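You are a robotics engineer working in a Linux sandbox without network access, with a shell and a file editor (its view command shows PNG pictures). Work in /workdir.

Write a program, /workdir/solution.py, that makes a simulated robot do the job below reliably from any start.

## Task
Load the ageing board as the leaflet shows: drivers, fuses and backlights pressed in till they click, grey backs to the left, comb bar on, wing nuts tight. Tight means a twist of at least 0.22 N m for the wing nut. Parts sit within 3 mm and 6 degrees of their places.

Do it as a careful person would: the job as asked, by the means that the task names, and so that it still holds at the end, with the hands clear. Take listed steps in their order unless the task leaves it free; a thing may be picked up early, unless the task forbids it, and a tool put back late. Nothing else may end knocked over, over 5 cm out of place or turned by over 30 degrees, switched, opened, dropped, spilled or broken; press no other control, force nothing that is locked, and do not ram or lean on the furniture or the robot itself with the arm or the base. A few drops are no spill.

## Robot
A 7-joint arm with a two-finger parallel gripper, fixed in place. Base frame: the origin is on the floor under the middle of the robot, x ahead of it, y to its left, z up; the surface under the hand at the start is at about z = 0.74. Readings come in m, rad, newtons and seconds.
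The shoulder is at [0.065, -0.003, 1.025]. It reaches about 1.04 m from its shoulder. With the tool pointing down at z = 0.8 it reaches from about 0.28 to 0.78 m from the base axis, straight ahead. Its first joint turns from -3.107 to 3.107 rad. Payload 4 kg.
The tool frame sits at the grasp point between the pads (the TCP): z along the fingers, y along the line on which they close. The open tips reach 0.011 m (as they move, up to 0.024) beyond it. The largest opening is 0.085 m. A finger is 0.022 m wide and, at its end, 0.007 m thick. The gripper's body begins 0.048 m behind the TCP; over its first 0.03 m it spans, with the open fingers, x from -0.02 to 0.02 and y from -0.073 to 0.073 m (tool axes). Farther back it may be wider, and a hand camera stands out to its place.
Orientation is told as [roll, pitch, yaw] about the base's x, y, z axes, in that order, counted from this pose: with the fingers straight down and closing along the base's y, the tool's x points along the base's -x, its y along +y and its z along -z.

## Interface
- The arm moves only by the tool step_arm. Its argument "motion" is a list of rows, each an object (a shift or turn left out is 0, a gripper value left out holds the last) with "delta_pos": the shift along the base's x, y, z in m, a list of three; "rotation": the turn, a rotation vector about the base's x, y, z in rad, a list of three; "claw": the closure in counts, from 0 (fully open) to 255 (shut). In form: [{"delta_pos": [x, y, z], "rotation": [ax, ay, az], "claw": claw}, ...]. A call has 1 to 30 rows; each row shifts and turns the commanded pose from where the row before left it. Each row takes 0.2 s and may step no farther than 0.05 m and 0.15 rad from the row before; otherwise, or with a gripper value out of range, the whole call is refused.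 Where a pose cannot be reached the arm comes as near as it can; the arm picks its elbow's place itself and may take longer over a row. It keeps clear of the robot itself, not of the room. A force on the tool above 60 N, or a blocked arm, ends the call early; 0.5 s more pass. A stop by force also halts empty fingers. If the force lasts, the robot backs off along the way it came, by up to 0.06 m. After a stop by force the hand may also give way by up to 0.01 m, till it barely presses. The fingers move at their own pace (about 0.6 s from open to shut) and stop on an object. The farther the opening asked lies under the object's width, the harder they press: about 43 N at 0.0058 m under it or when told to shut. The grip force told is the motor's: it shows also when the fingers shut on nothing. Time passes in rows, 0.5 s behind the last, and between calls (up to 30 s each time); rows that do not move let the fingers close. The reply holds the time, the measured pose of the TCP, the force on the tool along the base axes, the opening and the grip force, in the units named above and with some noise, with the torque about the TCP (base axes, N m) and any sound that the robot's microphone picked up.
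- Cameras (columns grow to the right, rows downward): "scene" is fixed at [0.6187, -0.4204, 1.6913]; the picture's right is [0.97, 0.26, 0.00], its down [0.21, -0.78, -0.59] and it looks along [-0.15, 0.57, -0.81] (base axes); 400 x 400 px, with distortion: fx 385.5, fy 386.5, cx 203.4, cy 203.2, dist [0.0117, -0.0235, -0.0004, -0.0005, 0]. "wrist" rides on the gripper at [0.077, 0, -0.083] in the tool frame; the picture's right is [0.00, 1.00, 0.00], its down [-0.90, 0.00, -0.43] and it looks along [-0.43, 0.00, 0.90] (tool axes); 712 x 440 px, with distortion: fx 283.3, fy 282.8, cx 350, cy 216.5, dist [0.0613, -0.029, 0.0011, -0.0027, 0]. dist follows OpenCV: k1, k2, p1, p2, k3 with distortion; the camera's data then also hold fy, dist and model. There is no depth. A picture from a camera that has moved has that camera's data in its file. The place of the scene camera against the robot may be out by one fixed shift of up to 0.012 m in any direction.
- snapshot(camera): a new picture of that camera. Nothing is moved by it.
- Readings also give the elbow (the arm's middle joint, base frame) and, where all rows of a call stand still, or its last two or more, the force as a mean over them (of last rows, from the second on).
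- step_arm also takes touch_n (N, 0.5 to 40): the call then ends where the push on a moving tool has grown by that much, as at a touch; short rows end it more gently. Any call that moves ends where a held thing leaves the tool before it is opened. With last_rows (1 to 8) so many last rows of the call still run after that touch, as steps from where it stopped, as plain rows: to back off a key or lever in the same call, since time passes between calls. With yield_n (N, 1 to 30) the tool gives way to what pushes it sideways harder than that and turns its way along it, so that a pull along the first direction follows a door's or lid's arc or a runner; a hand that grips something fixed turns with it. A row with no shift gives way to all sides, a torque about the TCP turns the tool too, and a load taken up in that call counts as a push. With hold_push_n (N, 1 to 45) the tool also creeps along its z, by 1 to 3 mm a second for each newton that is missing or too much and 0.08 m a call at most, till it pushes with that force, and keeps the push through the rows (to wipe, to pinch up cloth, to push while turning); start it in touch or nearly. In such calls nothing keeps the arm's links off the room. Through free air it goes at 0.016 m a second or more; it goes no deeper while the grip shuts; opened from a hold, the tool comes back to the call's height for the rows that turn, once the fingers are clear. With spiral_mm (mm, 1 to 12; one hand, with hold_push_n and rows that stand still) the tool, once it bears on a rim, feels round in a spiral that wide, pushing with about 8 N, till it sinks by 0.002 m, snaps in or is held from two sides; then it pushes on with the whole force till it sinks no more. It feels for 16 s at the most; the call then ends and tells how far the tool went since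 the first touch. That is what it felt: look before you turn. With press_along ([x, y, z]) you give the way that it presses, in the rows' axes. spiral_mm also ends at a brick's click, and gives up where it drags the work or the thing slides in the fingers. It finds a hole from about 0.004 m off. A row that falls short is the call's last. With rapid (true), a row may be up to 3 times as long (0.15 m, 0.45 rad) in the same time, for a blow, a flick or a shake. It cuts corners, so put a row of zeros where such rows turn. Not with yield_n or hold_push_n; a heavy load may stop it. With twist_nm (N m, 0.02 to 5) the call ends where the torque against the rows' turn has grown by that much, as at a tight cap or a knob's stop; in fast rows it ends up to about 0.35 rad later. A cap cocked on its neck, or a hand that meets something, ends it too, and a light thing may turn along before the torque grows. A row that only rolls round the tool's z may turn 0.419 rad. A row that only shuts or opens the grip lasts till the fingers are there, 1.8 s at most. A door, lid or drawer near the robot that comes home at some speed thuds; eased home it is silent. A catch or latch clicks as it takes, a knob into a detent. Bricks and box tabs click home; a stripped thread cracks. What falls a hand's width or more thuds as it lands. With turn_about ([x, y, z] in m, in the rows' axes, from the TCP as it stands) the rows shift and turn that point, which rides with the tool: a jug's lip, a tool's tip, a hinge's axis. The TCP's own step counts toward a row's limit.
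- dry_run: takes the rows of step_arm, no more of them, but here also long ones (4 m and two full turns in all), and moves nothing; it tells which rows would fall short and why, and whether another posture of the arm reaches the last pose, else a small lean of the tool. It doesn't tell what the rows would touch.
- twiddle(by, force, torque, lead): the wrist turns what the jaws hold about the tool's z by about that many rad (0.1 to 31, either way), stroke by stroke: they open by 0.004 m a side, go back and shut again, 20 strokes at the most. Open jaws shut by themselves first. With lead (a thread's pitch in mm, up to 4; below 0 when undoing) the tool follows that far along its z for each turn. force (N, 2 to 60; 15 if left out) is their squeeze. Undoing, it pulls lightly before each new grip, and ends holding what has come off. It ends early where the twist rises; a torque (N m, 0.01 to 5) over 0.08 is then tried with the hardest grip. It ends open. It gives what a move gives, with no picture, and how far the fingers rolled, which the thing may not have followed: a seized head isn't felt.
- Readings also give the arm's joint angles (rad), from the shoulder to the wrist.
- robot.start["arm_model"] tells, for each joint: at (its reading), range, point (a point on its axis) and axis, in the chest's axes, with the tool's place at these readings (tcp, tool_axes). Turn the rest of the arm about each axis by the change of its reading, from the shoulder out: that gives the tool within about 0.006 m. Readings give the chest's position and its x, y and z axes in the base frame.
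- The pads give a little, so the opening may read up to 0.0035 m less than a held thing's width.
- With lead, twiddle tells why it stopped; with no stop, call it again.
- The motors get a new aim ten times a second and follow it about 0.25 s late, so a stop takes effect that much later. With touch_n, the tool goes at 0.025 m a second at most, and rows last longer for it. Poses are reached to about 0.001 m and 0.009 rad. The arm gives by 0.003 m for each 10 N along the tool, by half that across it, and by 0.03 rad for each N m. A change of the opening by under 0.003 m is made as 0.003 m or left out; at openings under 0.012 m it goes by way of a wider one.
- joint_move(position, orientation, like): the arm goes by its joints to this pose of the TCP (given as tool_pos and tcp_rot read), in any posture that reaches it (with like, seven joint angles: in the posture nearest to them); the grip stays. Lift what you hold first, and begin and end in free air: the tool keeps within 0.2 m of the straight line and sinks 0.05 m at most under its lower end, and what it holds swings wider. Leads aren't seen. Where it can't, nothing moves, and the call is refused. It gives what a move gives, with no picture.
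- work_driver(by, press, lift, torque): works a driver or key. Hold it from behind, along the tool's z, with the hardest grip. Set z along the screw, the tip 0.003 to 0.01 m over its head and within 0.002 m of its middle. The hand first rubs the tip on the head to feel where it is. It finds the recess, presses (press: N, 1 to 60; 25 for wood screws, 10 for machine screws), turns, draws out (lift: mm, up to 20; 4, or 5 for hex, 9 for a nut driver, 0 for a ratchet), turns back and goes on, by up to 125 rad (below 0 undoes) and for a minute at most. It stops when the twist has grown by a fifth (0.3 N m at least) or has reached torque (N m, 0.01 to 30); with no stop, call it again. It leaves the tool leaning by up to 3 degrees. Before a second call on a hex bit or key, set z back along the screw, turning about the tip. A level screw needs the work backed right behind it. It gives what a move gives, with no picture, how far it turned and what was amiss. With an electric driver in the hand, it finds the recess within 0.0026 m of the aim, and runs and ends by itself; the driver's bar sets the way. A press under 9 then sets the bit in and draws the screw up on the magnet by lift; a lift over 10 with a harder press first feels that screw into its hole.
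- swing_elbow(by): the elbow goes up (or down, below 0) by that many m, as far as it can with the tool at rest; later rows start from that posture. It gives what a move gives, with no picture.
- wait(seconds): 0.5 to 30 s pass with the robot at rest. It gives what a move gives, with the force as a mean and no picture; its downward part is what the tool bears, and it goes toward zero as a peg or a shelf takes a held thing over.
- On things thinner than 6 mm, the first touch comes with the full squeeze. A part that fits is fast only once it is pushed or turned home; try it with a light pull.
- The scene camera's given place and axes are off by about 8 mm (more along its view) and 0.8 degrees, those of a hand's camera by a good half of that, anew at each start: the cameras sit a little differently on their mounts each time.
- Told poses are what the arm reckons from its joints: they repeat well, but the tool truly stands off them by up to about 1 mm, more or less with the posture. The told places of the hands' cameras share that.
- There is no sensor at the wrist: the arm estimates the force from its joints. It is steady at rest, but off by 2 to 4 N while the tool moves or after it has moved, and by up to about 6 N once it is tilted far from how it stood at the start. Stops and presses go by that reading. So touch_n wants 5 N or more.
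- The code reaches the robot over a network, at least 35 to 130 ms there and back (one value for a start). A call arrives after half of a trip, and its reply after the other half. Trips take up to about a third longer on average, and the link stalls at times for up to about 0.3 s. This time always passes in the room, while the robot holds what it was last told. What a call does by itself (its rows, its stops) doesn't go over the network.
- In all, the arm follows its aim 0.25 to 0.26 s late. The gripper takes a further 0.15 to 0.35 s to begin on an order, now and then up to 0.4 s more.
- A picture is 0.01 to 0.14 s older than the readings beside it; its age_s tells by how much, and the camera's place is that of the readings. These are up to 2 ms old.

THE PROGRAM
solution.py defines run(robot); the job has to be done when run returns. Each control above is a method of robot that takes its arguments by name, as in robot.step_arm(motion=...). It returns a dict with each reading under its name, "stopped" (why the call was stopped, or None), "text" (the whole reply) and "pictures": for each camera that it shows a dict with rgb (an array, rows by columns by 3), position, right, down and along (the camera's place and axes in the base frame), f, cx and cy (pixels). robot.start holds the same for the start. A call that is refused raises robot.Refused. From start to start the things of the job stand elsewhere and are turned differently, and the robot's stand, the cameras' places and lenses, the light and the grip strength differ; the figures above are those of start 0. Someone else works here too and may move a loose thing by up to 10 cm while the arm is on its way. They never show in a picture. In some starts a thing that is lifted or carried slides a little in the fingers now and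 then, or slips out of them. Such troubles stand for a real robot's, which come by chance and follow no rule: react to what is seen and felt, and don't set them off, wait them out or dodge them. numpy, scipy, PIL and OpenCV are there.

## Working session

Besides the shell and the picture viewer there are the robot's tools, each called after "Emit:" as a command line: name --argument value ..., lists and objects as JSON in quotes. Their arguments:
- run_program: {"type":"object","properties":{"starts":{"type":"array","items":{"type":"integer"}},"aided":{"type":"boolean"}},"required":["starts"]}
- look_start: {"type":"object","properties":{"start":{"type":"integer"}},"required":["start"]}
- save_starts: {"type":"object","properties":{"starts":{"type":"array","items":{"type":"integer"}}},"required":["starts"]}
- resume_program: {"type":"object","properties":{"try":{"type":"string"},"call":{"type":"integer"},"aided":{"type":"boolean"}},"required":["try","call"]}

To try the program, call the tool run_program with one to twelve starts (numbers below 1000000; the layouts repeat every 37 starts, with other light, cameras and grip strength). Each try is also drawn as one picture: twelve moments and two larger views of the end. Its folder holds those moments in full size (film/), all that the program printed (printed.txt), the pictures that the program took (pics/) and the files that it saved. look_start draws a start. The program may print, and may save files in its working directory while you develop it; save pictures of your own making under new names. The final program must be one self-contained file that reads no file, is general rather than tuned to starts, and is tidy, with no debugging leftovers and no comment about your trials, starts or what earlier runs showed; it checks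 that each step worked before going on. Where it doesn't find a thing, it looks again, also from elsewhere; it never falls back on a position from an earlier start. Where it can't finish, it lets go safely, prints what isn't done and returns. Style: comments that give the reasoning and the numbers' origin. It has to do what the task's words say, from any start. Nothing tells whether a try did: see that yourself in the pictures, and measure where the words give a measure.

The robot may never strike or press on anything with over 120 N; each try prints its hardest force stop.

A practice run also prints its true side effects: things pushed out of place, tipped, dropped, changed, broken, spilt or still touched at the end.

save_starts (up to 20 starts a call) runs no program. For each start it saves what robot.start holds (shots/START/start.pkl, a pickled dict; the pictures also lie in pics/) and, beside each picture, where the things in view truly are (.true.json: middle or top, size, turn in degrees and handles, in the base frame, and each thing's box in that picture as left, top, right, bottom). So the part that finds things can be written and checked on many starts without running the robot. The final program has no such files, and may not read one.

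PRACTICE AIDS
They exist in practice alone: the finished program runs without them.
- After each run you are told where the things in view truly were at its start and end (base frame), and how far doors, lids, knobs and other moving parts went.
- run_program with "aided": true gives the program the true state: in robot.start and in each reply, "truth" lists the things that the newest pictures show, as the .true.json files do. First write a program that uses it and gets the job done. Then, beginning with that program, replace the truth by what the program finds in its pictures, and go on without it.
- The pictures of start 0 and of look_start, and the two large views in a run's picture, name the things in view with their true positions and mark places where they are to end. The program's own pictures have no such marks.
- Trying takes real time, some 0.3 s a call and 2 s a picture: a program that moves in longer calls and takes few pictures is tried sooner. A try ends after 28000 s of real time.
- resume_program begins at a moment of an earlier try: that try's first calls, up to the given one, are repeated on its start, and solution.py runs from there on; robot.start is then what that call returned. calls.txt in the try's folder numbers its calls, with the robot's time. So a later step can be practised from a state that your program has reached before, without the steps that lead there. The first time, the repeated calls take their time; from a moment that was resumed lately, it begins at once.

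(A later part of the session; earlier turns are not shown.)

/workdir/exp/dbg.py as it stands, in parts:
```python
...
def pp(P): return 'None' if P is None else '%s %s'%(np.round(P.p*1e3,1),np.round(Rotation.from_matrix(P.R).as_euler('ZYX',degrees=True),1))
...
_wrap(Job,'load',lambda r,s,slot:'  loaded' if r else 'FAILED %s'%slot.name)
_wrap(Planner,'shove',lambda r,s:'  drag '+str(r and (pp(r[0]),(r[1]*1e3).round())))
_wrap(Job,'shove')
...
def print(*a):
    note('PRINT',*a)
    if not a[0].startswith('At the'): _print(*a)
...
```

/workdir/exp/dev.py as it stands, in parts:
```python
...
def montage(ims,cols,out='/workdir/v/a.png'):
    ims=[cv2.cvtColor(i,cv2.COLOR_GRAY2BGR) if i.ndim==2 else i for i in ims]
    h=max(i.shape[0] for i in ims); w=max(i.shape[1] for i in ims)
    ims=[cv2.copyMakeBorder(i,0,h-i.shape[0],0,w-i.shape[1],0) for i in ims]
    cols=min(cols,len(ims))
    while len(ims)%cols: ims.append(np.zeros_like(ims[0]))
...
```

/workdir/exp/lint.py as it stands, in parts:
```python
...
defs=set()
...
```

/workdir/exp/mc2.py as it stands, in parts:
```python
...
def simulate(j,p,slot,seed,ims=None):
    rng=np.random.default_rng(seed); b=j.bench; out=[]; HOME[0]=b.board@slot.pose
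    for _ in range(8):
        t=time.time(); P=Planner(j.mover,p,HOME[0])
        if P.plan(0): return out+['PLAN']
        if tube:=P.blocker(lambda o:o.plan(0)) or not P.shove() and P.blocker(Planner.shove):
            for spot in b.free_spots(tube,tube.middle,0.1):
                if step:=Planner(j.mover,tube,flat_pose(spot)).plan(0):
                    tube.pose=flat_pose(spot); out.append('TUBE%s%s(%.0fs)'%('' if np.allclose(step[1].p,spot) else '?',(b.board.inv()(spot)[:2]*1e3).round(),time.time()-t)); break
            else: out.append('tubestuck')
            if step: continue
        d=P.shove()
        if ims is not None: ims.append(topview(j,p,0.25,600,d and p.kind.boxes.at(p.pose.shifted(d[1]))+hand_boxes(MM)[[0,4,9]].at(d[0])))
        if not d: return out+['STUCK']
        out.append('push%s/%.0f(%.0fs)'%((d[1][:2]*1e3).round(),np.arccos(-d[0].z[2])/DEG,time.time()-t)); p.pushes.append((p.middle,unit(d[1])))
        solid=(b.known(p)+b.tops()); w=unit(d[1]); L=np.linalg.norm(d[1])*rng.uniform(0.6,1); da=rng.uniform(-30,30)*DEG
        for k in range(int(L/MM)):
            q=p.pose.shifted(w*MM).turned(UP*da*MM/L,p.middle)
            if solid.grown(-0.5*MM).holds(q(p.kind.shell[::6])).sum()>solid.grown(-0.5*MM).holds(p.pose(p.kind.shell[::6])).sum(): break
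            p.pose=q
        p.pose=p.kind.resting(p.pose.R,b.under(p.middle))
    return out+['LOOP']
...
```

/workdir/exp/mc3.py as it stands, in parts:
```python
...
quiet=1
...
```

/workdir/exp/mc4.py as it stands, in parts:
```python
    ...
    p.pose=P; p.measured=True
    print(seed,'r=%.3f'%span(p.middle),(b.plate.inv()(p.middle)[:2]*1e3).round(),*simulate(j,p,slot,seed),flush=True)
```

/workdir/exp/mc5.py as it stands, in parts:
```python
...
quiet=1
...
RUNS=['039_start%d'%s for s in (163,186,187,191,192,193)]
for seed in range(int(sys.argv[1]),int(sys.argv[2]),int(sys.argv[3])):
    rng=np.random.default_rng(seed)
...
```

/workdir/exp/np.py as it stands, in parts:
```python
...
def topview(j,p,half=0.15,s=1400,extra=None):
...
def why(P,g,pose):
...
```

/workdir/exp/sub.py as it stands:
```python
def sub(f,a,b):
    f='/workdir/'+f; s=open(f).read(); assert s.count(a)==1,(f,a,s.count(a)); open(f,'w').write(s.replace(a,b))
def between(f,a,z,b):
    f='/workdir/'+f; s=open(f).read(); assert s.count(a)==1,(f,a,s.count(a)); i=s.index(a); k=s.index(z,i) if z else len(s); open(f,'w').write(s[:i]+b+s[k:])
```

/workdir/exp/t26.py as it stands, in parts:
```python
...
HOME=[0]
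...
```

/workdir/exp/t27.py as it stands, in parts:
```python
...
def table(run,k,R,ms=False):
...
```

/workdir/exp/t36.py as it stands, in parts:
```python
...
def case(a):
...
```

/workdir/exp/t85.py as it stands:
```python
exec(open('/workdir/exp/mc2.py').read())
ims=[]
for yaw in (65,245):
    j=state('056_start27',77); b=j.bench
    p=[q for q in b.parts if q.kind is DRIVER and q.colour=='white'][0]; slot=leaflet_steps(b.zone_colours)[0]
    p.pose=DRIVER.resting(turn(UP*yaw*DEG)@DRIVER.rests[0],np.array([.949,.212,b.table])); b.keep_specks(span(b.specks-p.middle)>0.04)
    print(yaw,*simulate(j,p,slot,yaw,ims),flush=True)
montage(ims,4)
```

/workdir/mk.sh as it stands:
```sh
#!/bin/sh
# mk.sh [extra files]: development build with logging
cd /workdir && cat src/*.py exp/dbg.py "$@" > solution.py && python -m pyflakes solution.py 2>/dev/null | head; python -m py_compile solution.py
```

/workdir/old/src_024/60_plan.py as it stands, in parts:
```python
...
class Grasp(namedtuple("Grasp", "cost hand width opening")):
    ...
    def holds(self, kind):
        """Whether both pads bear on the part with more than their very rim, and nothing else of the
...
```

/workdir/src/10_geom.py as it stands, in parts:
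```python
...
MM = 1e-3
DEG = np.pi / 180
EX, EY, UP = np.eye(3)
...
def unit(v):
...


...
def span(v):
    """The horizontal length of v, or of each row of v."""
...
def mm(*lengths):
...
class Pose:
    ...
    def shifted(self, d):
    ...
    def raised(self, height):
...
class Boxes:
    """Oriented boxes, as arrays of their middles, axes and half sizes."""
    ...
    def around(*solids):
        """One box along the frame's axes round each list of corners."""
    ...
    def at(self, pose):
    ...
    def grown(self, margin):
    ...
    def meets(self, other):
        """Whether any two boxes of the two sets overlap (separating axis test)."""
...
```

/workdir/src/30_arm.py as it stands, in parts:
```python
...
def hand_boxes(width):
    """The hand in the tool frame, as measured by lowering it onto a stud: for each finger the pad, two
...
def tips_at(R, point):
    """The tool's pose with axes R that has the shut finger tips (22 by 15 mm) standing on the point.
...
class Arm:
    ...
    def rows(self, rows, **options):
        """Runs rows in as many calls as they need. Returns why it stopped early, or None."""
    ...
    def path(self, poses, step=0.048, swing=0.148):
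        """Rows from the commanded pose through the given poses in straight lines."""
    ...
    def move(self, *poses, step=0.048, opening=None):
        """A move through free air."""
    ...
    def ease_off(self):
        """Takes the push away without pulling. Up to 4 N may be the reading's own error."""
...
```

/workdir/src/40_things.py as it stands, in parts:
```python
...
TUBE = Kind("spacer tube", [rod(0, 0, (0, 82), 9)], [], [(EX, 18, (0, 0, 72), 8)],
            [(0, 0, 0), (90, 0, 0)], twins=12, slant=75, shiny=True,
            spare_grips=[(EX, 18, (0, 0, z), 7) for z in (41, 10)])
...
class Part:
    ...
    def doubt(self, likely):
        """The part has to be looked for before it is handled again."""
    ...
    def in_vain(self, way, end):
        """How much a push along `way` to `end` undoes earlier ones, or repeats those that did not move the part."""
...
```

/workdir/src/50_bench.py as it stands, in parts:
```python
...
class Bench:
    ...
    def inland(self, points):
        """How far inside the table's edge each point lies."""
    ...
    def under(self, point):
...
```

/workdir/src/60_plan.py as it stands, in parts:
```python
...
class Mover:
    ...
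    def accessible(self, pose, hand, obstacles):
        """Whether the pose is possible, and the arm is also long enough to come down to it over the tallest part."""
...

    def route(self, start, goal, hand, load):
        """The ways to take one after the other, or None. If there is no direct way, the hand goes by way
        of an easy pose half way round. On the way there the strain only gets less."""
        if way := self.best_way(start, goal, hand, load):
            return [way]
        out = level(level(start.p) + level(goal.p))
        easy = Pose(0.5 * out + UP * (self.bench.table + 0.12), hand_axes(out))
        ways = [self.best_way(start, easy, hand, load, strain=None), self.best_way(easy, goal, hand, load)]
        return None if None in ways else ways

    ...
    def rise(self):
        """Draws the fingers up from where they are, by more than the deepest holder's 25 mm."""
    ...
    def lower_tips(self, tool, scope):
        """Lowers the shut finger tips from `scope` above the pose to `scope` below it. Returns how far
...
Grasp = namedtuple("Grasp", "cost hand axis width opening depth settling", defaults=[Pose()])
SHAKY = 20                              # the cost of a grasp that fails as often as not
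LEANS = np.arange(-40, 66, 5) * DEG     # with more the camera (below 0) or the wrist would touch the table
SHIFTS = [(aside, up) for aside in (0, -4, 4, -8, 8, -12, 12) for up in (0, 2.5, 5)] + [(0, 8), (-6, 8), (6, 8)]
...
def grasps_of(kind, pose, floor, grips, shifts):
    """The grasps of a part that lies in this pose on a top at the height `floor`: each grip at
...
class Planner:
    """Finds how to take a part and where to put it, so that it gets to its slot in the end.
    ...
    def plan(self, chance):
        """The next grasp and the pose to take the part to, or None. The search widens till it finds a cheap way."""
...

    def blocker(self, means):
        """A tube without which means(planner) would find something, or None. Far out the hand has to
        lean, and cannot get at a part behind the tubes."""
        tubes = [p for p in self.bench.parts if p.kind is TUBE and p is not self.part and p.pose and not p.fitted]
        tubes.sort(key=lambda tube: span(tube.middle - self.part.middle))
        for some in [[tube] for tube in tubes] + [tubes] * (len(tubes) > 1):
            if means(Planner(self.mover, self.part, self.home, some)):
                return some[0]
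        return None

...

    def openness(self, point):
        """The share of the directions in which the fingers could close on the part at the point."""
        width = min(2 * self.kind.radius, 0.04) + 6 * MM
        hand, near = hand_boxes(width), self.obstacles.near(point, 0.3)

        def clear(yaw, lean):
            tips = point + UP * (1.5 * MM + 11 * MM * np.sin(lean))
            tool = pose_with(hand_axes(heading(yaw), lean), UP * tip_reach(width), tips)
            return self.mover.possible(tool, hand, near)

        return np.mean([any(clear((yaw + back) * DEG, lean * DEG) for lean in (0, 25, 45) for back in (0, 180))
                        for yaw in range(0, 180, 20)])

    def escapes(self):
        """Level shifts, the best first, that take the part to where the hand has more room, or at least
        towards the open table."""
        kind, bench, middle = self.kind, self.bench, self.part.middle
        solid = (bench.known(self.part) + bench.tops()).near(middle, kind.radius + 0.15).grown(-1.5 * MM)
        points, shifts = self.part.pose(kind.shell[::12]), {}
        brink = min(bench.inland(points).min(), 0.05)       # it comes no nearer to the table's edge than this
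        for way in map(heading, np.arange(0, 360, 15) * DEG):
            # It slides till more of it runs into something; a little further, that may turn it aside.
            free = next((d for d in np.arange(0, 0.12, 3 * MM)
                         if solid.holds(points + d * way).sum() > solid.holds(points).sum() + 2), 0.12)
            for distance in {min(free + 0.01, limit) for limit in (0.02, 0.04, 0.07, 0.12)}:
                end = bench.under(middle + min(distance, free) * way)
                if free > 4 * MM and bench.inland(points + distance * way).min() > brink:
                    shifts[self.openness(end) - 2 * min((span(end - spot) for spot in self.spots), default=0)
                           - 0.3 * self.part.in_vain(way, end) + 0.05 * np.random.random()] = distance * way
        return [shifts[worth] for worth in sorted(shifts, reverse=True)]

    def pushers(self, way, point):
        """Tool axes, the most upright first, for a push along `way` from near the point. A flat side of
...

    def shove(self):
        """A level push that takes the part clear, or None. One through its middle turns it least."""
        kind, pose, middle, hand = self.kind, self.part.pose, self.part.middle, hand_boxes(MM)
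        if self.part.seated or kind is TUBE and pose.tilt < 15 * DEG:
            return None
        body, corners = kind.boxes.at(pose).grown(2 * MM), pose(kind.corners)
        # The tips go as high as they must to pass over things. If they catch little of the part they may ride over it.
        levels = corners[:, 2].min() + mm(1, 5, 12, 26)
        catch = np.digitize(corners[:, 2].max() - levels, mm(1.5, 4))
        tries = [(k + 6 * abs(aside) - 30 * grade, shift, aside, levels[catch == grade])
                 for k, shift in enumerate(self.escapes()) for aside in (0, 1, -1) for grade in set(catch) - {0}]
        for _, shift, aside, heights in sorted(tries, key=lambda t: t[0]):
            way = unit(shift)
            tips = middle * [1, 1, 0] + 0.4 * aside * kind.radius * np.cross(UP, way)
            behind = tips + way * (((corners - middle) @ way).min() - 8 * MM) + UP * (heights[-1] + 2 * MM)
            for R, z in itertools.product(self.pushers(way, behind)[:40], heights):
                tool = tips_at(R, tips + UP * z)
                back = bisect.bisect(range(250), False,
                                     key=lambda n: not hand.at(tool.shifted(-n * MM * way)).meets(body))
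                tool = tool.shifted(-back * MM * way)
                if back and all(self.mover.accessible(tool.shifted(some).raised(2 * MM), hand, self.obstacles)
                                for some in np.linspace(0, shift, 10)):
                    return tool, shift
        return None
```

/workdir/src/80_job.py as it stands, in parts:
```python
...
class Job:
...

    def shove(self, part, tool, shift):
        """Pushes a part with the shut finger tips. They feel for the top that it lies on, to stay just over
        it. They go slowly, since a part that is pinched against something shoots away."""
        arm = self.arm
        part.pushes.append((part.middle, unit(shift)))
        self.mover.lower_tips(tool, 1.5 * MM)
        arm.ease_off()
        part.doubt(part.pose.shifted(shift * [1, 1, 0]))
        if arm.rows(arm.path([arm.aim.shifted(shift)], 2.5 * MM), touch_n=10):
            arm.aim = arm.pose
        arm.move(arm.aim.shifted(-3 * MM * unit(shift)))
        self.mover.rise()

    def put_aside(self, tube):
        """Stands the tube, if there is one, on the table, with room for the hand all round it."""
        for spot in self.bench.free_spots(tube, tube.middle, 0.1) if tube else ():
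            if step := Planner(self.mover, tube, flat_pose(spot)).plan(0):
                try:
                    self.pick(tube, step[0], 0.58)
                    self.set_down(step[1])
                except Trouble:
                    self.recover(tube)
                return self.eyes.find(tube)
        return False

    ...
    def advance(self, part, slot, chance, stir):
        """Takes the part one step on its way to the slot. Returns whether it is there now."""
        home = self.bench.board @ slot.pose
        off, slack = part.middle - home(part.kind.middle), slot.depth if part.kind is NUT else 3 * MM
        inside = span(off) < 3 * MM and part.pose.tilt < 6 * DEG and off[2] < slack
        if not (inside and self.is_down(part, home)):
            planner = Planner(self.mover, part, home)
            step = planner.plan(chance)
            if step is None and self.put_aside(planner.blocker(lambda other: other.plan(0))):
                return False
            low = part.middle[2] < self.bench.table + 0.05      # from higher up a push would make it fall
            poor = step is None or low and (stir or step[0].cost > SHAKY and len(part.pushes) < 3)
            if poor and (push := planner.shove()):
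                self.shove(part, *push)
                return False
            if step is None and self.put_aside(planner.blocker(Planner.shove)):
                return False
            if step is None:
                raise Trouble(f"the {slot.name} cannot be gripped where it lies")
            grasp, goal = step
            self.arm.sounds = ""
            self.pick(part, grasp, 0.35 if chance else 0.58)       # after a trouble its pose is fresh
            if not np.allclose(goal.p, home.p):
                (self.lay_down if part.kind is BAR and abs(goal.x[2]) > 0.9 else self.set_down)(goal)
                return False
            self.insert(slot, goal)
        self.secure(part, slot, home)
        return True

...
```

```bash
cd /workdir && for r in 058_start27 058_start64; do echo "## $r"; awk '/^== white driver/{f=1} /^== green driver/{f=0} f' runs/$r/log.txt | grep -E "^  (drag|ENTER|blocker|put_aside|plan [^N]|!!)|^==|FAILED" | cut -c1-200; done
```

```text
## 058_start27
== white driver
  blocker None (6.8s)
  put_aside False None (0.0s)
  drag ('[934.  238.9 776.6] [ -79.8  -11.1 -133. ]', array([  5., -19.,   0.])) (11.4s)
  ENTER white driver [937.  216.  747.6] [-115.2    0.   -90. ] (0.0s)
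  blocker None (7.4s)
  put_aside False None (0.0s)
  drag ('[960.8 192.7 778.8] [ -56.2  -31.7 -141.9]', array([-14.,  14.,   0.])) (8.3s)
  ENTER white driver [927.8 223.5 747.6] [-115.    0.  -90.] (0.0s)
  blocker None (6.2s)
  put_aside False None (0.0s)
  drag None (18.0s)
  drag ('[928.5 243.5 767.8] [ -11.2  -31.7 -141.9]', array([  -0., -120.,    0.])) (4.3s)
  blocker [847.7 145.6 745.7] [-45.1   0.    0. ] (4.3s)
  plan spacer tube w=18/28 d=10.7 yaw 35 lean 30 roll 0 -> HOME yaw 37 lean 30 at [ 80. 640. 741.] tilt 0 (0.4s)
  ENTER white spacer tube [ 80.6 639.5 740.9] [35.4 -0.   0. ] (0.0s)
  put_aside True [ 80.6 639.5 740.9] [35.4 -0.   0. ] (6.8s)
  blocker None (9.8s)
  put_aside False None (0.0s)
  drag ('[928.5 243.5 767.8] [ -11.2  -31.7 -141.9]', array([  -0., -120.,    0.])) (4.1s)
  !! Mover.go: Trouble('there is no clear way for the hand')
  !! Job.shove: Trouble('there is no clear way for the hand')
  ENTER white driver [927.7 223.8 747.6] [-115.    0.  -90.] (0.0s)
  blocker None (9.6s)
  put_aside False None (0.0s)
  drag ('[959.6 231.1 771.4] [ 51.8 -45.9 164. ]', array([-28., -28.,   0.])) (3.8s)
  !! Mover.go: Trouble('there is no clear way for the hand')
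  !! Job.shove: Trouble('there is no clear way for the hand')
  ENTER white driver [927.4 223.8 747.6] [-115.1    0.   -90. ] (0.0s)
  blocker None (9.6s)
  put_aside False None (0.0s)
  drag ('[956.5 190.5 771. ] [ -38.9  -21.8 -136.1]', array([-35.,  20.,   0.])) (5.7s)
  ENTER white driver [905.  245.5 747.6] [-129.2    0.   -90. ] (0.0s)
  plan driver w=22/32 d=3.9 yaw 37 lean 55 roll 0 -> stage yaw -149 lean -35 at [634. 454. 756.] tilt 90 (14.6s)
  ENTER white driver [634.7 453.6 752.7] [-48.1 -90.   24.6] (0.0s)
  plan driver w=14/24 d=10.9 yaw -61 lean 50 roll -0 -> HOME yaw -83 lean -40 at [466. 387. 764.] tilt 0 (6.8s)
## 058_start64
== white driver
  blocker None (6.8s)
  put_aside False None (0.0s)
  drag ('[964.9 221.6 775.5] [ -79.8  -11.1 -133. ]', array([-19.,  -5.,   0.])) (5.3s)
  ENTER white driver [935.1 218.1 746.5] [-116.    0.  -90.] (0.0s)
  blocker None (9.5s)
  put_aside False None (0.0s)
  drag ('[946.6 189.3 777.8] [ -55.8  -40.1 -151. ]', array([-14.,  14.,   0.])) (11.1s)
  ENTER white driver [934.8 222.3 746.5] [-116.    0.  -90.] (0.0s)
  blocker None (9.9s)
  put_aside False None (0.0s)
  drag ('[931.3 243.  775.5] [ -79.8  -11.1 -133. ]', array([  5., -19.,   0.])) (8.5s)
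  ENTER white driver [935.3 221.4 746.5] [-115.9   -0.   -90. ] (0.0s)
  blocker None (8.0s)
  put_aside False None (0.0s)
  drag ('[931.7 242.1 775.5] [ -79.8  -11.1 -133. ]', array([  5., -19.,   0.])) (16.3s)
  ENTER white driver [935.2 220.4 746.5] [64. -0. 90.] (0.0s)
  blocker None (10.4s)
  put_aside False None (0.0s)
  drag ('[964.4 222.9 775.5] [ -79.8  -11.1 -133. ]', array([-19.,  -5.,   0.])) (15.7s)
  ENTER white driver [934.1 219.6 746.5] [-116.    0.  -90.] (0.0s)
  blocker None (5.0s)
  put_aside False None (0.0s)
  drag ('[963.3 222.2 775.5] [ -79.8  -11.1 -133. ]', array([-19.,  -5.,   0.])) (10.2s)
  ENTER white driver [933.  218.7 746.5] [64.1  0.  90. ] (0.0s)
  blocker None (6.7s)
  put_aside False None (0.0s)
  drag ('[929.4 239.4 775.5] [ -79.8  -11.1 -133. ]', array([  5., -19.,   0.])) (13.8s)
  ENTER white driver [933.  215.2 746.5] [64.6 -0.  90. ] (0.0s)
  blocker None (6.4s)
  put_aside False None (0.0s)
  drag ('[962.2 217.9 775.5] [ -79.8  -11.1 -133. ]', array([-19.,  -5.,   0.])) (11.2s)
  ENTER white driver [931.1 214.2 746.5] [-115.4   -0.   -90. ] (0.0s)
  blocker None (4.9s)
  put_aside False None (0.0s)
  drag None (11.0s)
  drag ('[948.  231.7 769.9] [ -38.9  -21.8 -136.1]', array([-35., -61.,   0.])) (3.9s)
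  blocker [846.  146.3 744.4] [-45.   0.   0.] (3.9s)
  plan spacer tube w=18/28 d=10.7 yaw 35 lean 30 roll 0 -> HOME yaw -16 lean 30 at [180. 740. 740.] tilt 0 (0.4s)
  ENTER white spacer tube [180.2 738.6 739.8] [-30.   0.  -0.] (0.0s)
  put_aside True [180.2 738.6 739.8] [-30.   0.  -0.] (18.3s)
  blocker None (9.3s)
  put_aside False None (0.0s)
  drag ('[948.  231.7 769.9] [ -38.9  -21.8 -136.1]', array([-35., -61.,   0.])) (4.0s)
  ENTER white driver [906.9 155.3 746.5] [-98.   0. -90.] (0.0s)
  plan driver w=24/34 d=8.4 yaw -17 lean 40 roll 0 -> stage yaw -30 lean 40 at [748. -71. 750.] tilt 90 (14.7s)
  ENTER white driver [748.9 -71.7 746.5] [-126.   -0.  -90.] (0.0s)
  plan driver w=30/40 d=4.6 yaw 61 lean 50 roll -0 -> stage yaw -149 lean -40 at [766. -94. 755.] tilt 90 (10.8s)
  ENTER white driver [765.3 -94.7 751.6] [-149.4  -90.    84. ] (0.0s)
  plan driver w=14/24 d=11.0 yaw -60 lean 50 roll -0 -> HOME yaw -83 lean -40 at [464. 387. 763.] tilt 0 (5.9s)
```

```bash
cd /workdir && cp -r src old/src_058 && cat > /tmp/e.py <<'EOF'
exec(open('/workdir/exp/sub.py').read())
f='src/60_plan.py'
sub(f,'''SHAKY = 20   ''','''# A push with the shut finger tips: how much it promises, the tool's pose at its start, and its shift.
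Push = namedtuple("Push", "worth tool shift", defaults=[-np.inf, None, None])
SHAKY = 20   ''')
between(f,'''    def blocker(self, means):''','''    def openness''','''    def blocker(self, helps):
        """A tube near the part without which helps(planner) would hold, or None. Far out the hand has to
        lean, and cannot get at a part behind the tubes."""
        tubes = [p for p in self.bench.parts if p.kind is TUBE and p is not self.part and p.pose and not p.fitted
                 and span(p.middle - self.part.middle) < 0.35]
        tubes.sort(key=lambda tube: span(tube.middle - self.part.middle))
        for some in [[tube] for tube in tubes] + [tubes] * (len(tubes) > 1):
            if helps(Planner(self.mover, self.part, self.home, some)):
                return some[0]
        return None

    # Where a part cannot be gripped, it is pushed.

''')
sub(f,'''        """Level shifts, the best first, that take the part to where the hand has more room, or at least
        towards the open table."""''','''        """Level shifts with their worths, the best first. They take the part to where the hand has more
        room, or at least towards the open table."""''')
sub(f,'''        return [shifts[worth] for worth in sorted(shifts, reverse=True)]''','''        return sorted(shifts.items(), reverse=True)''')
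between(f,'''    def shove(self):''',None,'''    def shove(self):
        """A level push that takes the part clear, or an empty one. One through its middle turns it least."""
        kind, pose, middle, hand, mover = self.kind, self.part.pose, self.part.middle, hand_boxes(MM), self.mover
        if self.part.seated or kind is TUBE and pose.tilt < 15 * DEG:
            return Push()
        body, corners = kind.boxes.at(pose).grown(2 * MM), pose(kind.corners)
        # The tips go as high as they must to pass over things. If they catch little of the part they may ride over it.
        levels = corners[:, 2].min() + mm(1, 5, 12, 26)
        catch = np.digitize(corners[:, 2].max() - levels, mm(1.5, 4))
        tries = [(k + 6 * abs(aside) - 30 * grade, *escape, aside, levels[catch == grade])
                 for k, escape in enumerate(self.escapes()) for aside in (0, 1, -1) for grade in set(catch) - {0}]
        for _, worth, shift, aside, heights in sorted(tries, key=lambda t: t[0]):
            way = unit(shift)
            tips = middle * [1, 1, 0] + 0.4 * aside * kind.radius * np.cross(UP, way)
            behind = tips + way * (((corners - middle) @ way).min() - 8 * MM) + UP * (heights[-1] + 2 * MM)
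            for R, z in itertools.product(self.pushers(way, behind)[:40], heights):
                tool = tips_at(R, tips + UP * z)
                back = bisect.bisect(range(250), False,
                                     key=lambda n: not hand.at(tool.shifted(-n * MM * way)).meets(body))
                tool = tool.shifted(-back * MM * way)
                if (back and all(mover.accessible(tool.shifted(some).raised(2 * MM), hand, self.obstacles)
                                 for some in np.linspace(0, shift, 10))
                        and mover.route(mover.arm.aim, tool.raised(0.01), hand + hand_boxes(mover.arm.width))):
                    return Push(worth, tool, shift)
        return Push()
''')
sub(f,'''    def route(self, start, goal, hand, load):''','''    def route(self, start, goal, hand, load=Boxes.around()):''')
f='src/80_job.py'
between(f,'''    def shove(self, part, tool, shift):''','''    def put_aside''','''    def shove(self, part, tool, shift):
        """Pushes a part with the shut finger tips. They feel for the top that it lies on, to stay just over
        it. A part that is pinched against something shoots away, so they go at 6 mm a second: in the
        0.25 s that a stop takes, the push then grows by only 10 N."""
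        arm = self.arm
        part.pushes.append((part.middle, unit(shift)))
        self.mover.lower_tips(tool, 1.5 * MM)
        arm.ease_off()
        part.doubt(part.pose.shifted(shift * [1, 1, 0]))
        if arm.rows(arm.path([arm.aim.shifted(shift)], 1.2 * MM), touch_n=8):
            arm.aim = arm.pose
        arm.move(arm.aim.shifted(-3 * MM * unit(shift)))
        self.mover.rise()

''')
between(f,'''            if step is None and self.put_aside(planner.blocker(lambda other: other.plan(0))):''','''            if step is None:
                raise''','''            if step is None and self.put_aside(planner.blocker(lambda other: other.plan(0))):
                return False
            low = part.middle[2] < self.bench.table + 0.05      # from higher up a push would make it fall
            poor = step is None or low and (stir or step[0].cost > SHAKY and len(part.pushes) < 3)
            push = planner.shove() if poor else Push()
            # The more pushes have not freed the part, the smaller the gain for which a tube is moved.
            better = push.worth + 0.4 ** len(part.pushes)
            if step is None and self.put_aside(planner.blocker(lambda other: other.shove().worth > better)):
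                return False
            if push.tool:
                self.shove(part, push.tool, push.shift)
                return False
''')
sub('exp/dbg.py',"'  drag '+str(r and (pp(r[0]),(r[1]*1e3).round())))","'  drag '+str(r.tool and (pp(r.tool),(r.shift*1e3).round(),round(r.worth,2))))")
f='exp/mc2.py'
sub(f,"P.blocker(lambda o:o.plan(0)) or not P.shove() and P.blocker(Planner.shove):","P.blocker(lambda o:o.plan(0)) or (push:=P.shove()) and P.blocker(lambda o:o.shove().worth>push.worth+0.4**len(p.pushes)):")
sub(f,"        d=P.shove()\n","        d=P.shove(); d=d.tool and d[1:]\n")
EOF
python /tmp/e.py && grep -n "class Pose" -A12 src/10_geom.py | head -30; grep -n "shove()" exp/t52.py exp/t36.py; time python exp/t85.py
```

```text
85:class Pose:
86-    """A rigid frame: origin p and axes R (columns). pose(x) maps points out of the frame."""
87-
88-    def __init__(self, p=(0, 0, 0), R=np.eye(3)):
89-        self.p, self.R = np.array(p, float), np.array(R, float)
90-        self.x, self.y, self.z = self.R.T
91-
92-    def __call__(self, points):
93-        return np.asarray(points, float) @ self.R.T + self.p
94-
95-    def __matmul__(self, other):
96-        return Pose(self(other.p), self.R @ other.R)
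97-
exp/t36.py:19:    t=time.time(); d=P.topple() or P.shove(); t=time.time()-t
65 push[-19.  -5.]/48(32s) TUBE[-547. -132.](21s) push[  -0. -120.]/48(19s) PLAN
245 push[-19.  -5.]/48(31s) TUBE[-547. -132.](27s) push[  -0. -120.]/48(10s) PLAN
real	2m35.861s
user	2m34.725s
sys	0m1.028s
```

```bash
cd /workdir && cat exp/t52.py; awk '/^== left wing nut/{f=1} f' runs/058_start27/log.txt | grep -E "^  (drag|ENTER|plan|!!)|picture" | awk '/picture/{n=$1; next} {print n, $0}' | head -24 | cut -c1-200
```

```text
# t52.py run:n ... : plan and top view for a case
quiet=1
exec(open('/workdir/exp/t36.py').read())
ims=[]
for a in sys.argv[1:]:
    j,p,slot=case(a); b=j.bench; HOME[0]=b.board@slot.pose; P=Planner(j.mover,p,HOME[0])
    G=list(grasps_of(p.kind,p.pose,b.under(p.middle)[2],p.kind.grips+p.kind.spare_grips,SHIFTS))
    print(a,p.kind.name,pp(p.pose),'z',p.pose.z,'spots',[(s[:2]*1e3).round() for s in P.spots],len(G),collections.Counter(why(P,g,p.pose) for g in G).most_common(5),show(P.plan(0),p))
    for g in sorted((g for g in G if P.works(g,p.pose)),key=lambda g:g.cost)[:14]:
        t=p.pose@g.hand; print('   cost %.1f w %.1f d %.1f yaw %.0f lean %.0f'%(g.cost,g.width*1e3,g.depth*1e3,wrap(stance(t)[0]-bearing(t.p))/DEG,stance(t)[1]/DEG),'ang to axis %.0f'%(np.arccos(-g.hand.z[2])/DEG))
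    ims.append(topview(j,p,0.3,1200))
montage(ims,2)
   plan wing nut w=38/48 d=6.5 yaw 115 lean 40 roll 0 -> stage yaw -29 lean -35 at [543. 159. 746.] tilt 15 (7.0s)
#740   !! Mover.go: Trouble('a move was stopped: stopped in row 11: the held thing left the tool; the commanded pose is now the measured one')
#740   !! Job.set_down: Trouble('a move was stopped: stopped in row 11: the held thing left the tool; the commanded pose is now the measured one')
#758   ENTER white wing nut [739.  134.9 756.7] [ -6.3  -0.3 121.7] (0.0s)
#758   plan NONE [739.  134.9 756.7] [ -6.3  -0.3 121.7] (0.8s)
#758   drag ('[722.1 154.1 769.5] [-60.   0. 180.]', array([ 10., -17.,   0.])) (2.3s)
#771   ENTER white wing nut [743.6 125.1 757.2] [ -9.7   0.3 121.4] (0.0s)
#771   plan NONE [743.6 125.1 757.2] [ -9.7   0.3 121.4] (0.8s)
#771   drag ('[742.1 135.6 782.8] [-90.  12. 180.]', array([ -0., -22.,   0.])) (2.0s)
#784   ENTER white wing nut [740.6 117.5 756.3] [ -5.9  -4.4 113.5] (0.0s)
#784   plan NONE [740.6 117.5 756.3] [ -5.9  -4.4 113.5] (1.0s)
#784   drag ('[710.5 125.3 781.1] [-30.   0. 180.]', array([14., -8.,  0.])) (1.8s)
#796   ENTER white wing nut [742.7 121.1 752.8] [ -8.  -17.4  90.5] (0.0s)
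#796   plan NONE [742.7 121.1 752.8] [ -8.  -17.4  90.5] (1.7s)
#796   drag ('[767.4  99.  782.9] [-120.5   -6.  -169.6]', array([-29.,  17.,   0.])) (1.5s)
#814   ENTER white wing nut [727.8 130.3 752.4] [-13.3 -17.6  89.1] (0.0s)
#814   plan NONE [727.8 130.3 752.4] [-13.3 -17.6  89.1] (2.0s)
#814   drag ('[748.  139.4 782.4] [-60. -12. 180.]', array([-58., -34.,   0.])) (3.2s)
#826   ENTER white wing nut [702.  112.9 752. ] [-165.9   17.2  -89.9] (0.0s)
#826   plan NONE [702.  112.9 752. ] [-165.9   17.2  -89.9] (1.9s)
#826   drag ('[734.4 111.1 780.3] [-75.   0. 180.]', array([-19.,  -5.,   0.])) (3.9s)
#1023   plan wing nut w=38/48 d=9.8 yaw 52 lean 10 roll 0 -> stage yaw 0 lean 10 at [640.  40. 744.] tilt 0 (4.6s)
#1042   ENTER white wing nut [639.9  39.5 740.9] [93.2 -0.  -0. ] (0.0s)
#1042   plan wing nut w=38/48 d=5.0 yaw -0 lean -0 roll 0 -> HOME yaw 24 lean 0 at [672. 260. 859.] tilt 0 (3.8s)
```

```bash
cd /workdir && cat > exp/t86.py <<'EOF'
quiet=1
exec(open('/workdir/exp/t36.py').read())
ims=[]
for a in sys.argv[1:]:
    j,p,slot=case(a); b=j.bench; HOME[0]=b.board@slot.pose; P=Planner(j.mover,p,HOME[0])
    G=list(grasps_of(p.kind,p.pose,b.under(p.middle)[2],p.kind.grips+p.kind.spare_grips,SHIFTS))
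    d=P.shove()
    print(a,p.kind.name,pp(p.pose),len(G),collections.Counter(why(P,g,p.pose) for g in G).most_common(4),d.tool and (d.shift*1e3).round(), [(round(w,2),(s[:2]*1e3).round()) for w,s in P.escapes()[:4]])
    ims.append(topview(j,p,0.1,2000,d.tool and p.kind.boxes.at(p.pose.shifted(d.shift))+hand_boxes(MM)[[0,4]].at(d.tool)))
montage(ims,3)
EOF
python exp/t86.py 058s27:758 058s27:771 058s27:784 058s27:796 058s27:814 058s27:826
```

```text
058s27:758 wing nut [739.  134.9 756.7] [ -6.3  -0.3 121.7] 203 [('hit:l1+l2+pad', 197), ('hit:cam+l1+l2+pad', 3), ('hit:l1+l2+pad+wrist', 3)] [  8. -30.   0.] [(np.float64(0.3), array([  8., -30.])), (np.float64(0.27), array([ 10., -17.])), (np.float64(0.26), array([ 16., -27.])), (np.float64(0.2), array([-30.,  -8.]))]
058s27:771 wing nut [743.6 125.1 757.2] [ -9.7   0.3 121.4] 235 [('hit:l1+l2+pad', 196), ('hit:l1+pad', 29), ('hit:l1+l2+pad+wrist', 8), ('hit:cam+l1+l2+pad', 1)] [ -0. -22.   0.] [(np.float64(0.25), array([ -0., -20.])), (np.float64(0.25), array([  5., -19.])), (np.float64(0.25), array([  6., -21.])), (np.float64(0.25), array([ -0., -22.]))]
058s27:784 wing nut [740.6 117.5 756.3] [ -5.9  -4.4 113.5] 223 [('hit:l1+l2+pad', 116), ('hit:l1+pad', 58), ('hit:pad', 39), ('hit:l1+l2+pad+wrist', 5)] [14. -8.  0.] [(np.float64(0.24), array([14., -8.])), (np.float64(0.23), array([16.,  0.])), (np.float64(0.19), array([-24.,  24.])), (np.float64(0.16), array([-14.,  14.]))]
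058s27:796 wing nut [742.7 121.1 752.8] [ -8.  -17.4  90.5] 570 [('hit:l1+l2+pad', 216), ('hit:l1+pad', 173), ('hit:pad', 58), ('hit:l1+l2+l3+pad+wrist', 24)] [-29.  17.   0.] [(np.float64(0.32), array([-29.,  17.])), (np.float64(0.28), array([  4., -15.])), (np.float64(0.27), array([15., -4.])), (np.float64(0.26), array([  8., -14.]))]
058s27:814 wing nut [727.8 130.3 752.4] [-13.3 -17.6  89.1] 575 [('hit:l1+l2+pad', 227), ('hit:l1+pad', 146), ('hit:pad', 50), ('hit:l1+l2+pad+wrist', 43)] [-116.  -31.    0.] [(np.float64(0.83), array([-116.,  -31.])), (np.float64(0.83), array([-58., -34.])), (np.float64(0.8), array([-28., -28.])), (np.float64(0.79), array([ -60., -104.]))]
058s27:826 wing nut [702.  112.9 752. ] [-165.9   17.2  -89.9] 495 [('hit:l1+pad', 287), ('hit:l1+l2+pad', 135), ('hit:l1+l2+pad+wrist', 28), ('hit:cam+cam2+l1+l2+pad', 12)] [ -0. -40.   0.] [(np.float64(0.9), array([ -0., -70.])), (np.float64(0.87), array([ -0., -40.])), (np.float64(0.87), array([-24.,  -6.])), (np.float64(0.87), array([ 18., -68.]))]
```

View /workdir/v/a.png

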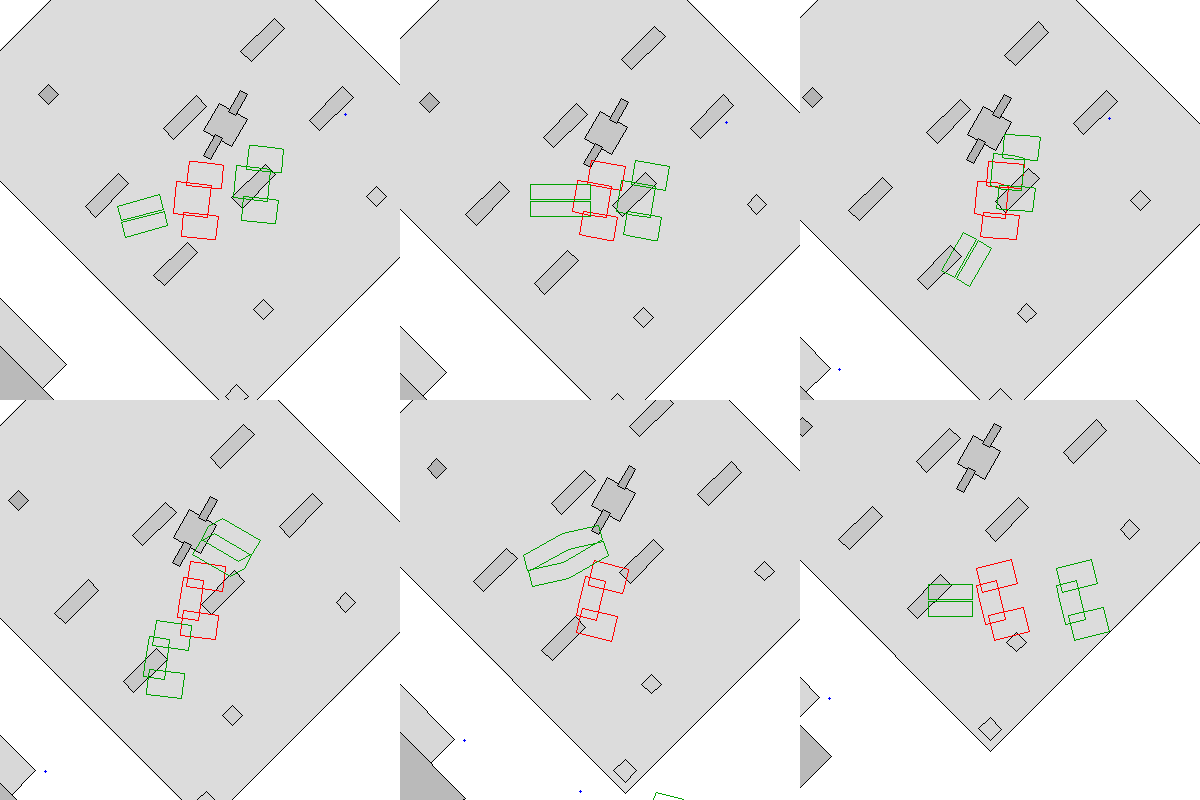

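```bash
cd /workdir && cat > /tmp/e.py <<'EOF'
exec(open('/workdir/exp/sub.py').read())
f='src/60_plan.py'
between(f,'''            # It slides till more of it runs into something;''','''        return sorted(shifts.items()''','''            # It slides till more of it runs into something. A little further, that may turn it aside or pinch it.
            free = next((d for d in np.arange(0, 0.12, 3 * MM)
                         if solid.holds(points + d * way).sum() > solid.holds(points).sum() + 2), 0.12)
            for distance in {min(free + 0.01, limit) for limit in (0.02, 0.04, 0.07, 0.12, max(free, 0.012))}:
                end = bench.under(middle + min(distance, free) * way)
                if free > 4 * MM and bench.inland(points + distance * way).min() > brink:
                    worth = self.openness(end) - 2 * min((span(end - spot) for spot in self.spots), default=0)
                    worth -= 0.3 * self.part.in_vain(way, end) + 0.1 * (distance > free) + 0.05 * np.random.random()
                    shifts[worth] = distance * way
''')
EOF
python /tmp/e.py && python exp/t86.py 058s27:758 058s27:771 058s27:784 058s27:796 058s27:814 058s27:826 | sed 's/.*)\] \[/[/; s/np.float64//g; s/array//g'; (python exp/mc4.py 0 40 > /tmp/a0.txt & python exp/mc4.py 1 40 > /tmp/a1.txt; wait); cat /tmp/a0.txt /tmp/a1.txt | grep -v "\] PLAN"
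```

```text
[ 10. -17.   0.] [((0.24), ([  5., -20.])), ((0.24), ([ 10., -17.])), ((0.21), ([ 11., -18.])), ((0.18), ([-19.,  -5.]))]
[ -0. -12.   0.] [((0.22), ([ -0., -12.])), ((0.19), ([  3., -12.])), ((0.16), ([-26.,   7.])), ((0.13), ([ -0., -22.]))]
[-14.  14.   0.] [((0.13), ([-14.,  14.])), ((0.12), ([-17.,  17.])), ((0.11), ([12.,  0.])), ((0.11), ([16.,  0.]))]
[-21.  12.   0.] [((0.24), ([-21.,  12.])), ((0.14), ([-17.,  10.])), ((0.13), ([-29.,  17.])), ((0.13), ([  4., -15.]))]
[-116.  -31.    0.] [((0.79), ([-116.,  -31.])), ((0.78), ([-49., -29.])), ((0.74), ([ -60., -104.])), ((0.74), ([-28., -28.]))]
[ -0. -70.   0.] [((0.85), ([ -0., -70.])), ((0.84), ([ -0., -40.])), ((0.84), ([-14.,  -4.])), ((0.82), ([ 18., -68.]))]
4 r=0.916 [104. 109.] push[ -60. -104.]/36(7s) push[-85. -85.]/24(6s) PLAN
6 r=0.827 [83.  1.] push[ -60. -104.]/24(8s) PLAN
8 r=0.625 [-113.   26.] push[ -60. -104.]/12(8s) push[-116.  -31.]/0(9s) PLAN
18 r=0.732 [-76.  28.] push[-85. -85.]/12(14s) push[ -0. -20.]/12(15s) push[35. 20.]/0(10s) push[ 5. 19.]/24(12s) PLAN
24 r=0.607 [ 32. -58.] push[  -0. -120.]/0(5s) PLAN
5 r=0.830 [ -1. 147.] push[-85.  85.]/24(8s) push[-61.  35.]/12(9s) PLAN
7 r=0.804 [-65. 126.] push[-85.  85.]/12(8s) PLAN
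9 r=0.739 [ 73. 126.] push[ 60. 104.]/12(5s) PLAN
13 r=0.872 [132.  17.] push[-85. -85.]/36(9s) PLAN
27 r=0.747 [-156.   57.] push[-17.   5.]/24(27s) STUCK
39 r=0.824 [-24. 104.] push[-31. -18.]/24(7s) PLAN
```

```bash
cd /workdir && sed -e 's/\*simulate(j,p,slot,seed),flush=True)/*simulate(j,p,slot,seed,ims),flush=True)/' -e 's/^for seed/ims=[]\nfor seed/' exp/mc4.py > exp/mc5.py && echo 'montage(ims,4)' >> exp/mc5.py && python exp/mc5.py 27 28
```

```text
27 r=0.747 [-156.   57.] push[-17.  10.]/24(25s) push[-12.   0.]/60(26s) STUCK
```

View /workdir/v/a.png

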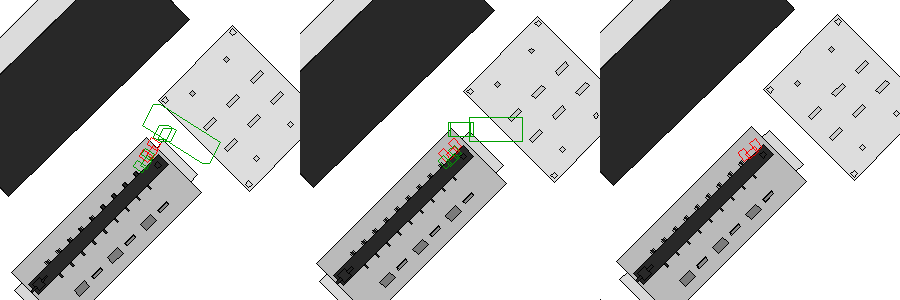

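```bash
cd /workdir && ./mk.sh && awk 'length>120{print FILENAME":"FNR}' src/*.py; cat src/*.py > /tmp/s.py; python exp/lint.py /tmp/s.py
```

```text
used once: ['__getitem__', '__add__', '__matmul__', '__call__']
undefined: {'trouble', 'refusal'}
```

Emit:
run_program --starts '[101,71]'

```text
start 101: the program ran to its end; ended at 1982 s after 931 calls; force stops 0; side effects: none; picture: runs/059_start101/film.png
truly, at the start (base frame, m): blue comb bar middle [0.428, 0.229, 0.747], turned -49.0 degrees; silver spacer tube middle [0.79, 0.203, 0.785], turned -45.0 degrees; silver spacer tube middle [0.846, 0.146, 0.785], turned -45.0 degrees; white plug-in backlight middle [0.317, 0.559, 0.786], turned -45.0 degrees; white plug-in backlight middle [0.326, 0.657, 0.786], turned -45.0 degrees; white plug-in backlight middle [0.312, 0.459, 0.786], turned -45.0 degrees; green plug-in backlight middle [0.22, 0.551, 0.786], turned -45.0 degrees; green plug-in backlight middle [0.418, 0.565, 0.786], turned -45.0 degrees; green plug-in backlight middle [0.271, 0.605, 0.786], turned -45.0 degrees; orange plug-in backlight middle [0.372, 0.611, 0.786], turned -45.0 degrees; orange plug-in backlight middle [0.365, 0.512, 0.786], turned -45.0 degrees; orange plug-in backlight middle [0.266, 0.505, 0.786], turned -45.0 degrees; green driver block middle [0.528, 0.236, 0.747], turned 159.0 degrees; orange driver block middle [0.575, 0.103, 0.747], turned -99.0 degrees; white driver block middle [0.949, 0.212, 0.747], turned 65.0 degrees; purple fuse middle [0.703, 0.138, 0.757], turned -45.0 degrees
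truly, at the end (base frame, m): blue comb bar middle [0.572, 0.359, 0.851], turned -45.0 degrees; silver spacer tube middle [0.472, 0.458, 0.803], turned -46.0 degrees; silver spacer tube middle [0.671, 0.261, 0.803], turned -66.0 degrees; white plug-in backlight middle [0.516, 0.414, 0.806], turned -45.0 degrees; white plug-in backlight middle [0.534, 0.396, 0.806], turned -45.0 degrees; white plug-in backlight middle [0.498, 0.433, 0.806], turned -45.0 degrees; green plug-in backlight middle [0.571, 0.359, 0.806], turned -45.0 degrees; green plug-in backlight middle [0.552, 0.377, 0.806], turned -45.0 degrees; green plug-in backlight middle [0.589, 0.34, 0.806], turned -45.0 degrees; orange plug-in backlight middle [0.645, 0.286, 0.806], turned -45.0 degrees; orange plug-in backlight middle [0.608, 0.323, 0.806], turned -45.0 degrees; orange plug-in backlight middle [0.626, 0.304, 0.806], turned -45.0 degrees; green driver block middle [0.52, 0.332, 0.779], turned 135.0 degrees; orange driver block middle [0.575, 0.276, 0.779], turned -45.0 degrees; white driver block middle [0.465, 0.387, 0.779], turned 135.0 degrees; purple fuse middle [0.49, 0.362, 0.775], turned -45.0 degrees
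The board is loaded.

start 71: the program ran to its end; ended at 2224 s after 1042 calls; force stops 0; side effects: none; picture: runs/059_start71/film.png
truly, at the start (base frame, m): blue comb bar middle [0.423, 0.185, 0.747], turned -40.0 degrees; silver spacer tube middle [0.825, 0.097, 0.785], turned -45.0 degrees; silver spacer tube middle [0.882, 0.04, 0.785], turned -45.0 degrees; white plug-in backlight middle [0.353, 0.453, 0.786], turned -45.0 degrees; white plug-in backlight middle [0.361, 0.551, 0.786], turned -45.0 degrees; white plug-in backlight middle [0.347, 0.353, 0.786], turned -45.0 degrees; green plug-in backlight middle [0.255, 0.445, 0.786], turned -45.0 degrees; green plug-in backlight middle [0.453, 0.459, 0.786], turned -45.0 degrees; green plug-in backlight middle [0.307, 0.499, 0.786], turned -45.0 degrees; orange plug-in backlight middle [0.407, 0.505, 0.786], turned -45.0 degrees; orange plug-in backlight middle [0.4, 0.406, 0.786], turned -45.0 degrees; orange plug-in backlight middle [0.301, 0.399, 0.786], turned -45.0 degrees; green driver block middle [0.692, 0.301, 0.747], turned -10.0 degrees; orange driver block middle [0.715, -0.127, 0.747], turned 158.0 degrees; white driver block middle [0.783, 0.199, 0.747], turned -14.0 degrees; purple fuse middle [0.739, 0.032, 0.757], turned -45.0 degrees
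truly, at the end (base frame, m): blue comb bar middle [0.607, 0.253, 0.851], turned -45.0 degrees; silver spacer tube middle [0.508, 0.352, 0.803], turned -16.0 degrees; silver spacer tube middle [0.706, 0.154, 0.803], turned -15.0 degrees; white plug-in backlight middle [0.551, 0.308, 0.806], turned -45.0 degrees; white plug-in backlight middle [0.569, 0.289, 0.806], turned -45.0 degrees; white plug-in backlight middle [0.533, 0.327, 0.806], turned -45.0 degrees; green plug-in backlight middle [0.606, 0.253, 0.806], turned -45.0 degrees; green plug-in backlight middle [0.588, 0.272, 0.806], turned -45.0 degrees; green plug-in backlight middle [0.625, 0.234, 0.806], turned -45.0 degrees; orange plug-in backlight middle [0.68, 0.179, 0.807], turned -45.0 degrees; orange plug-in backlight middle [0.643, 0.216, 0.806], turned -45.0 degrees; orange plug-in backlight middle [0.662, 0.198, 0.807], turned -45.0 degrees; green driver block middle [0.555, 0.226, 0.779], turned -45.0 degrees; orange driver block middle [0.61, 0.17, 0.779], turned -45.0 degrees; white driver block middle [0.5, 0.281, 0.779], turned -45.0 degrees; purple fuse middle [0.525, 0.255, 0.775], turned -45.0 degrees
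The board is loaded.
```

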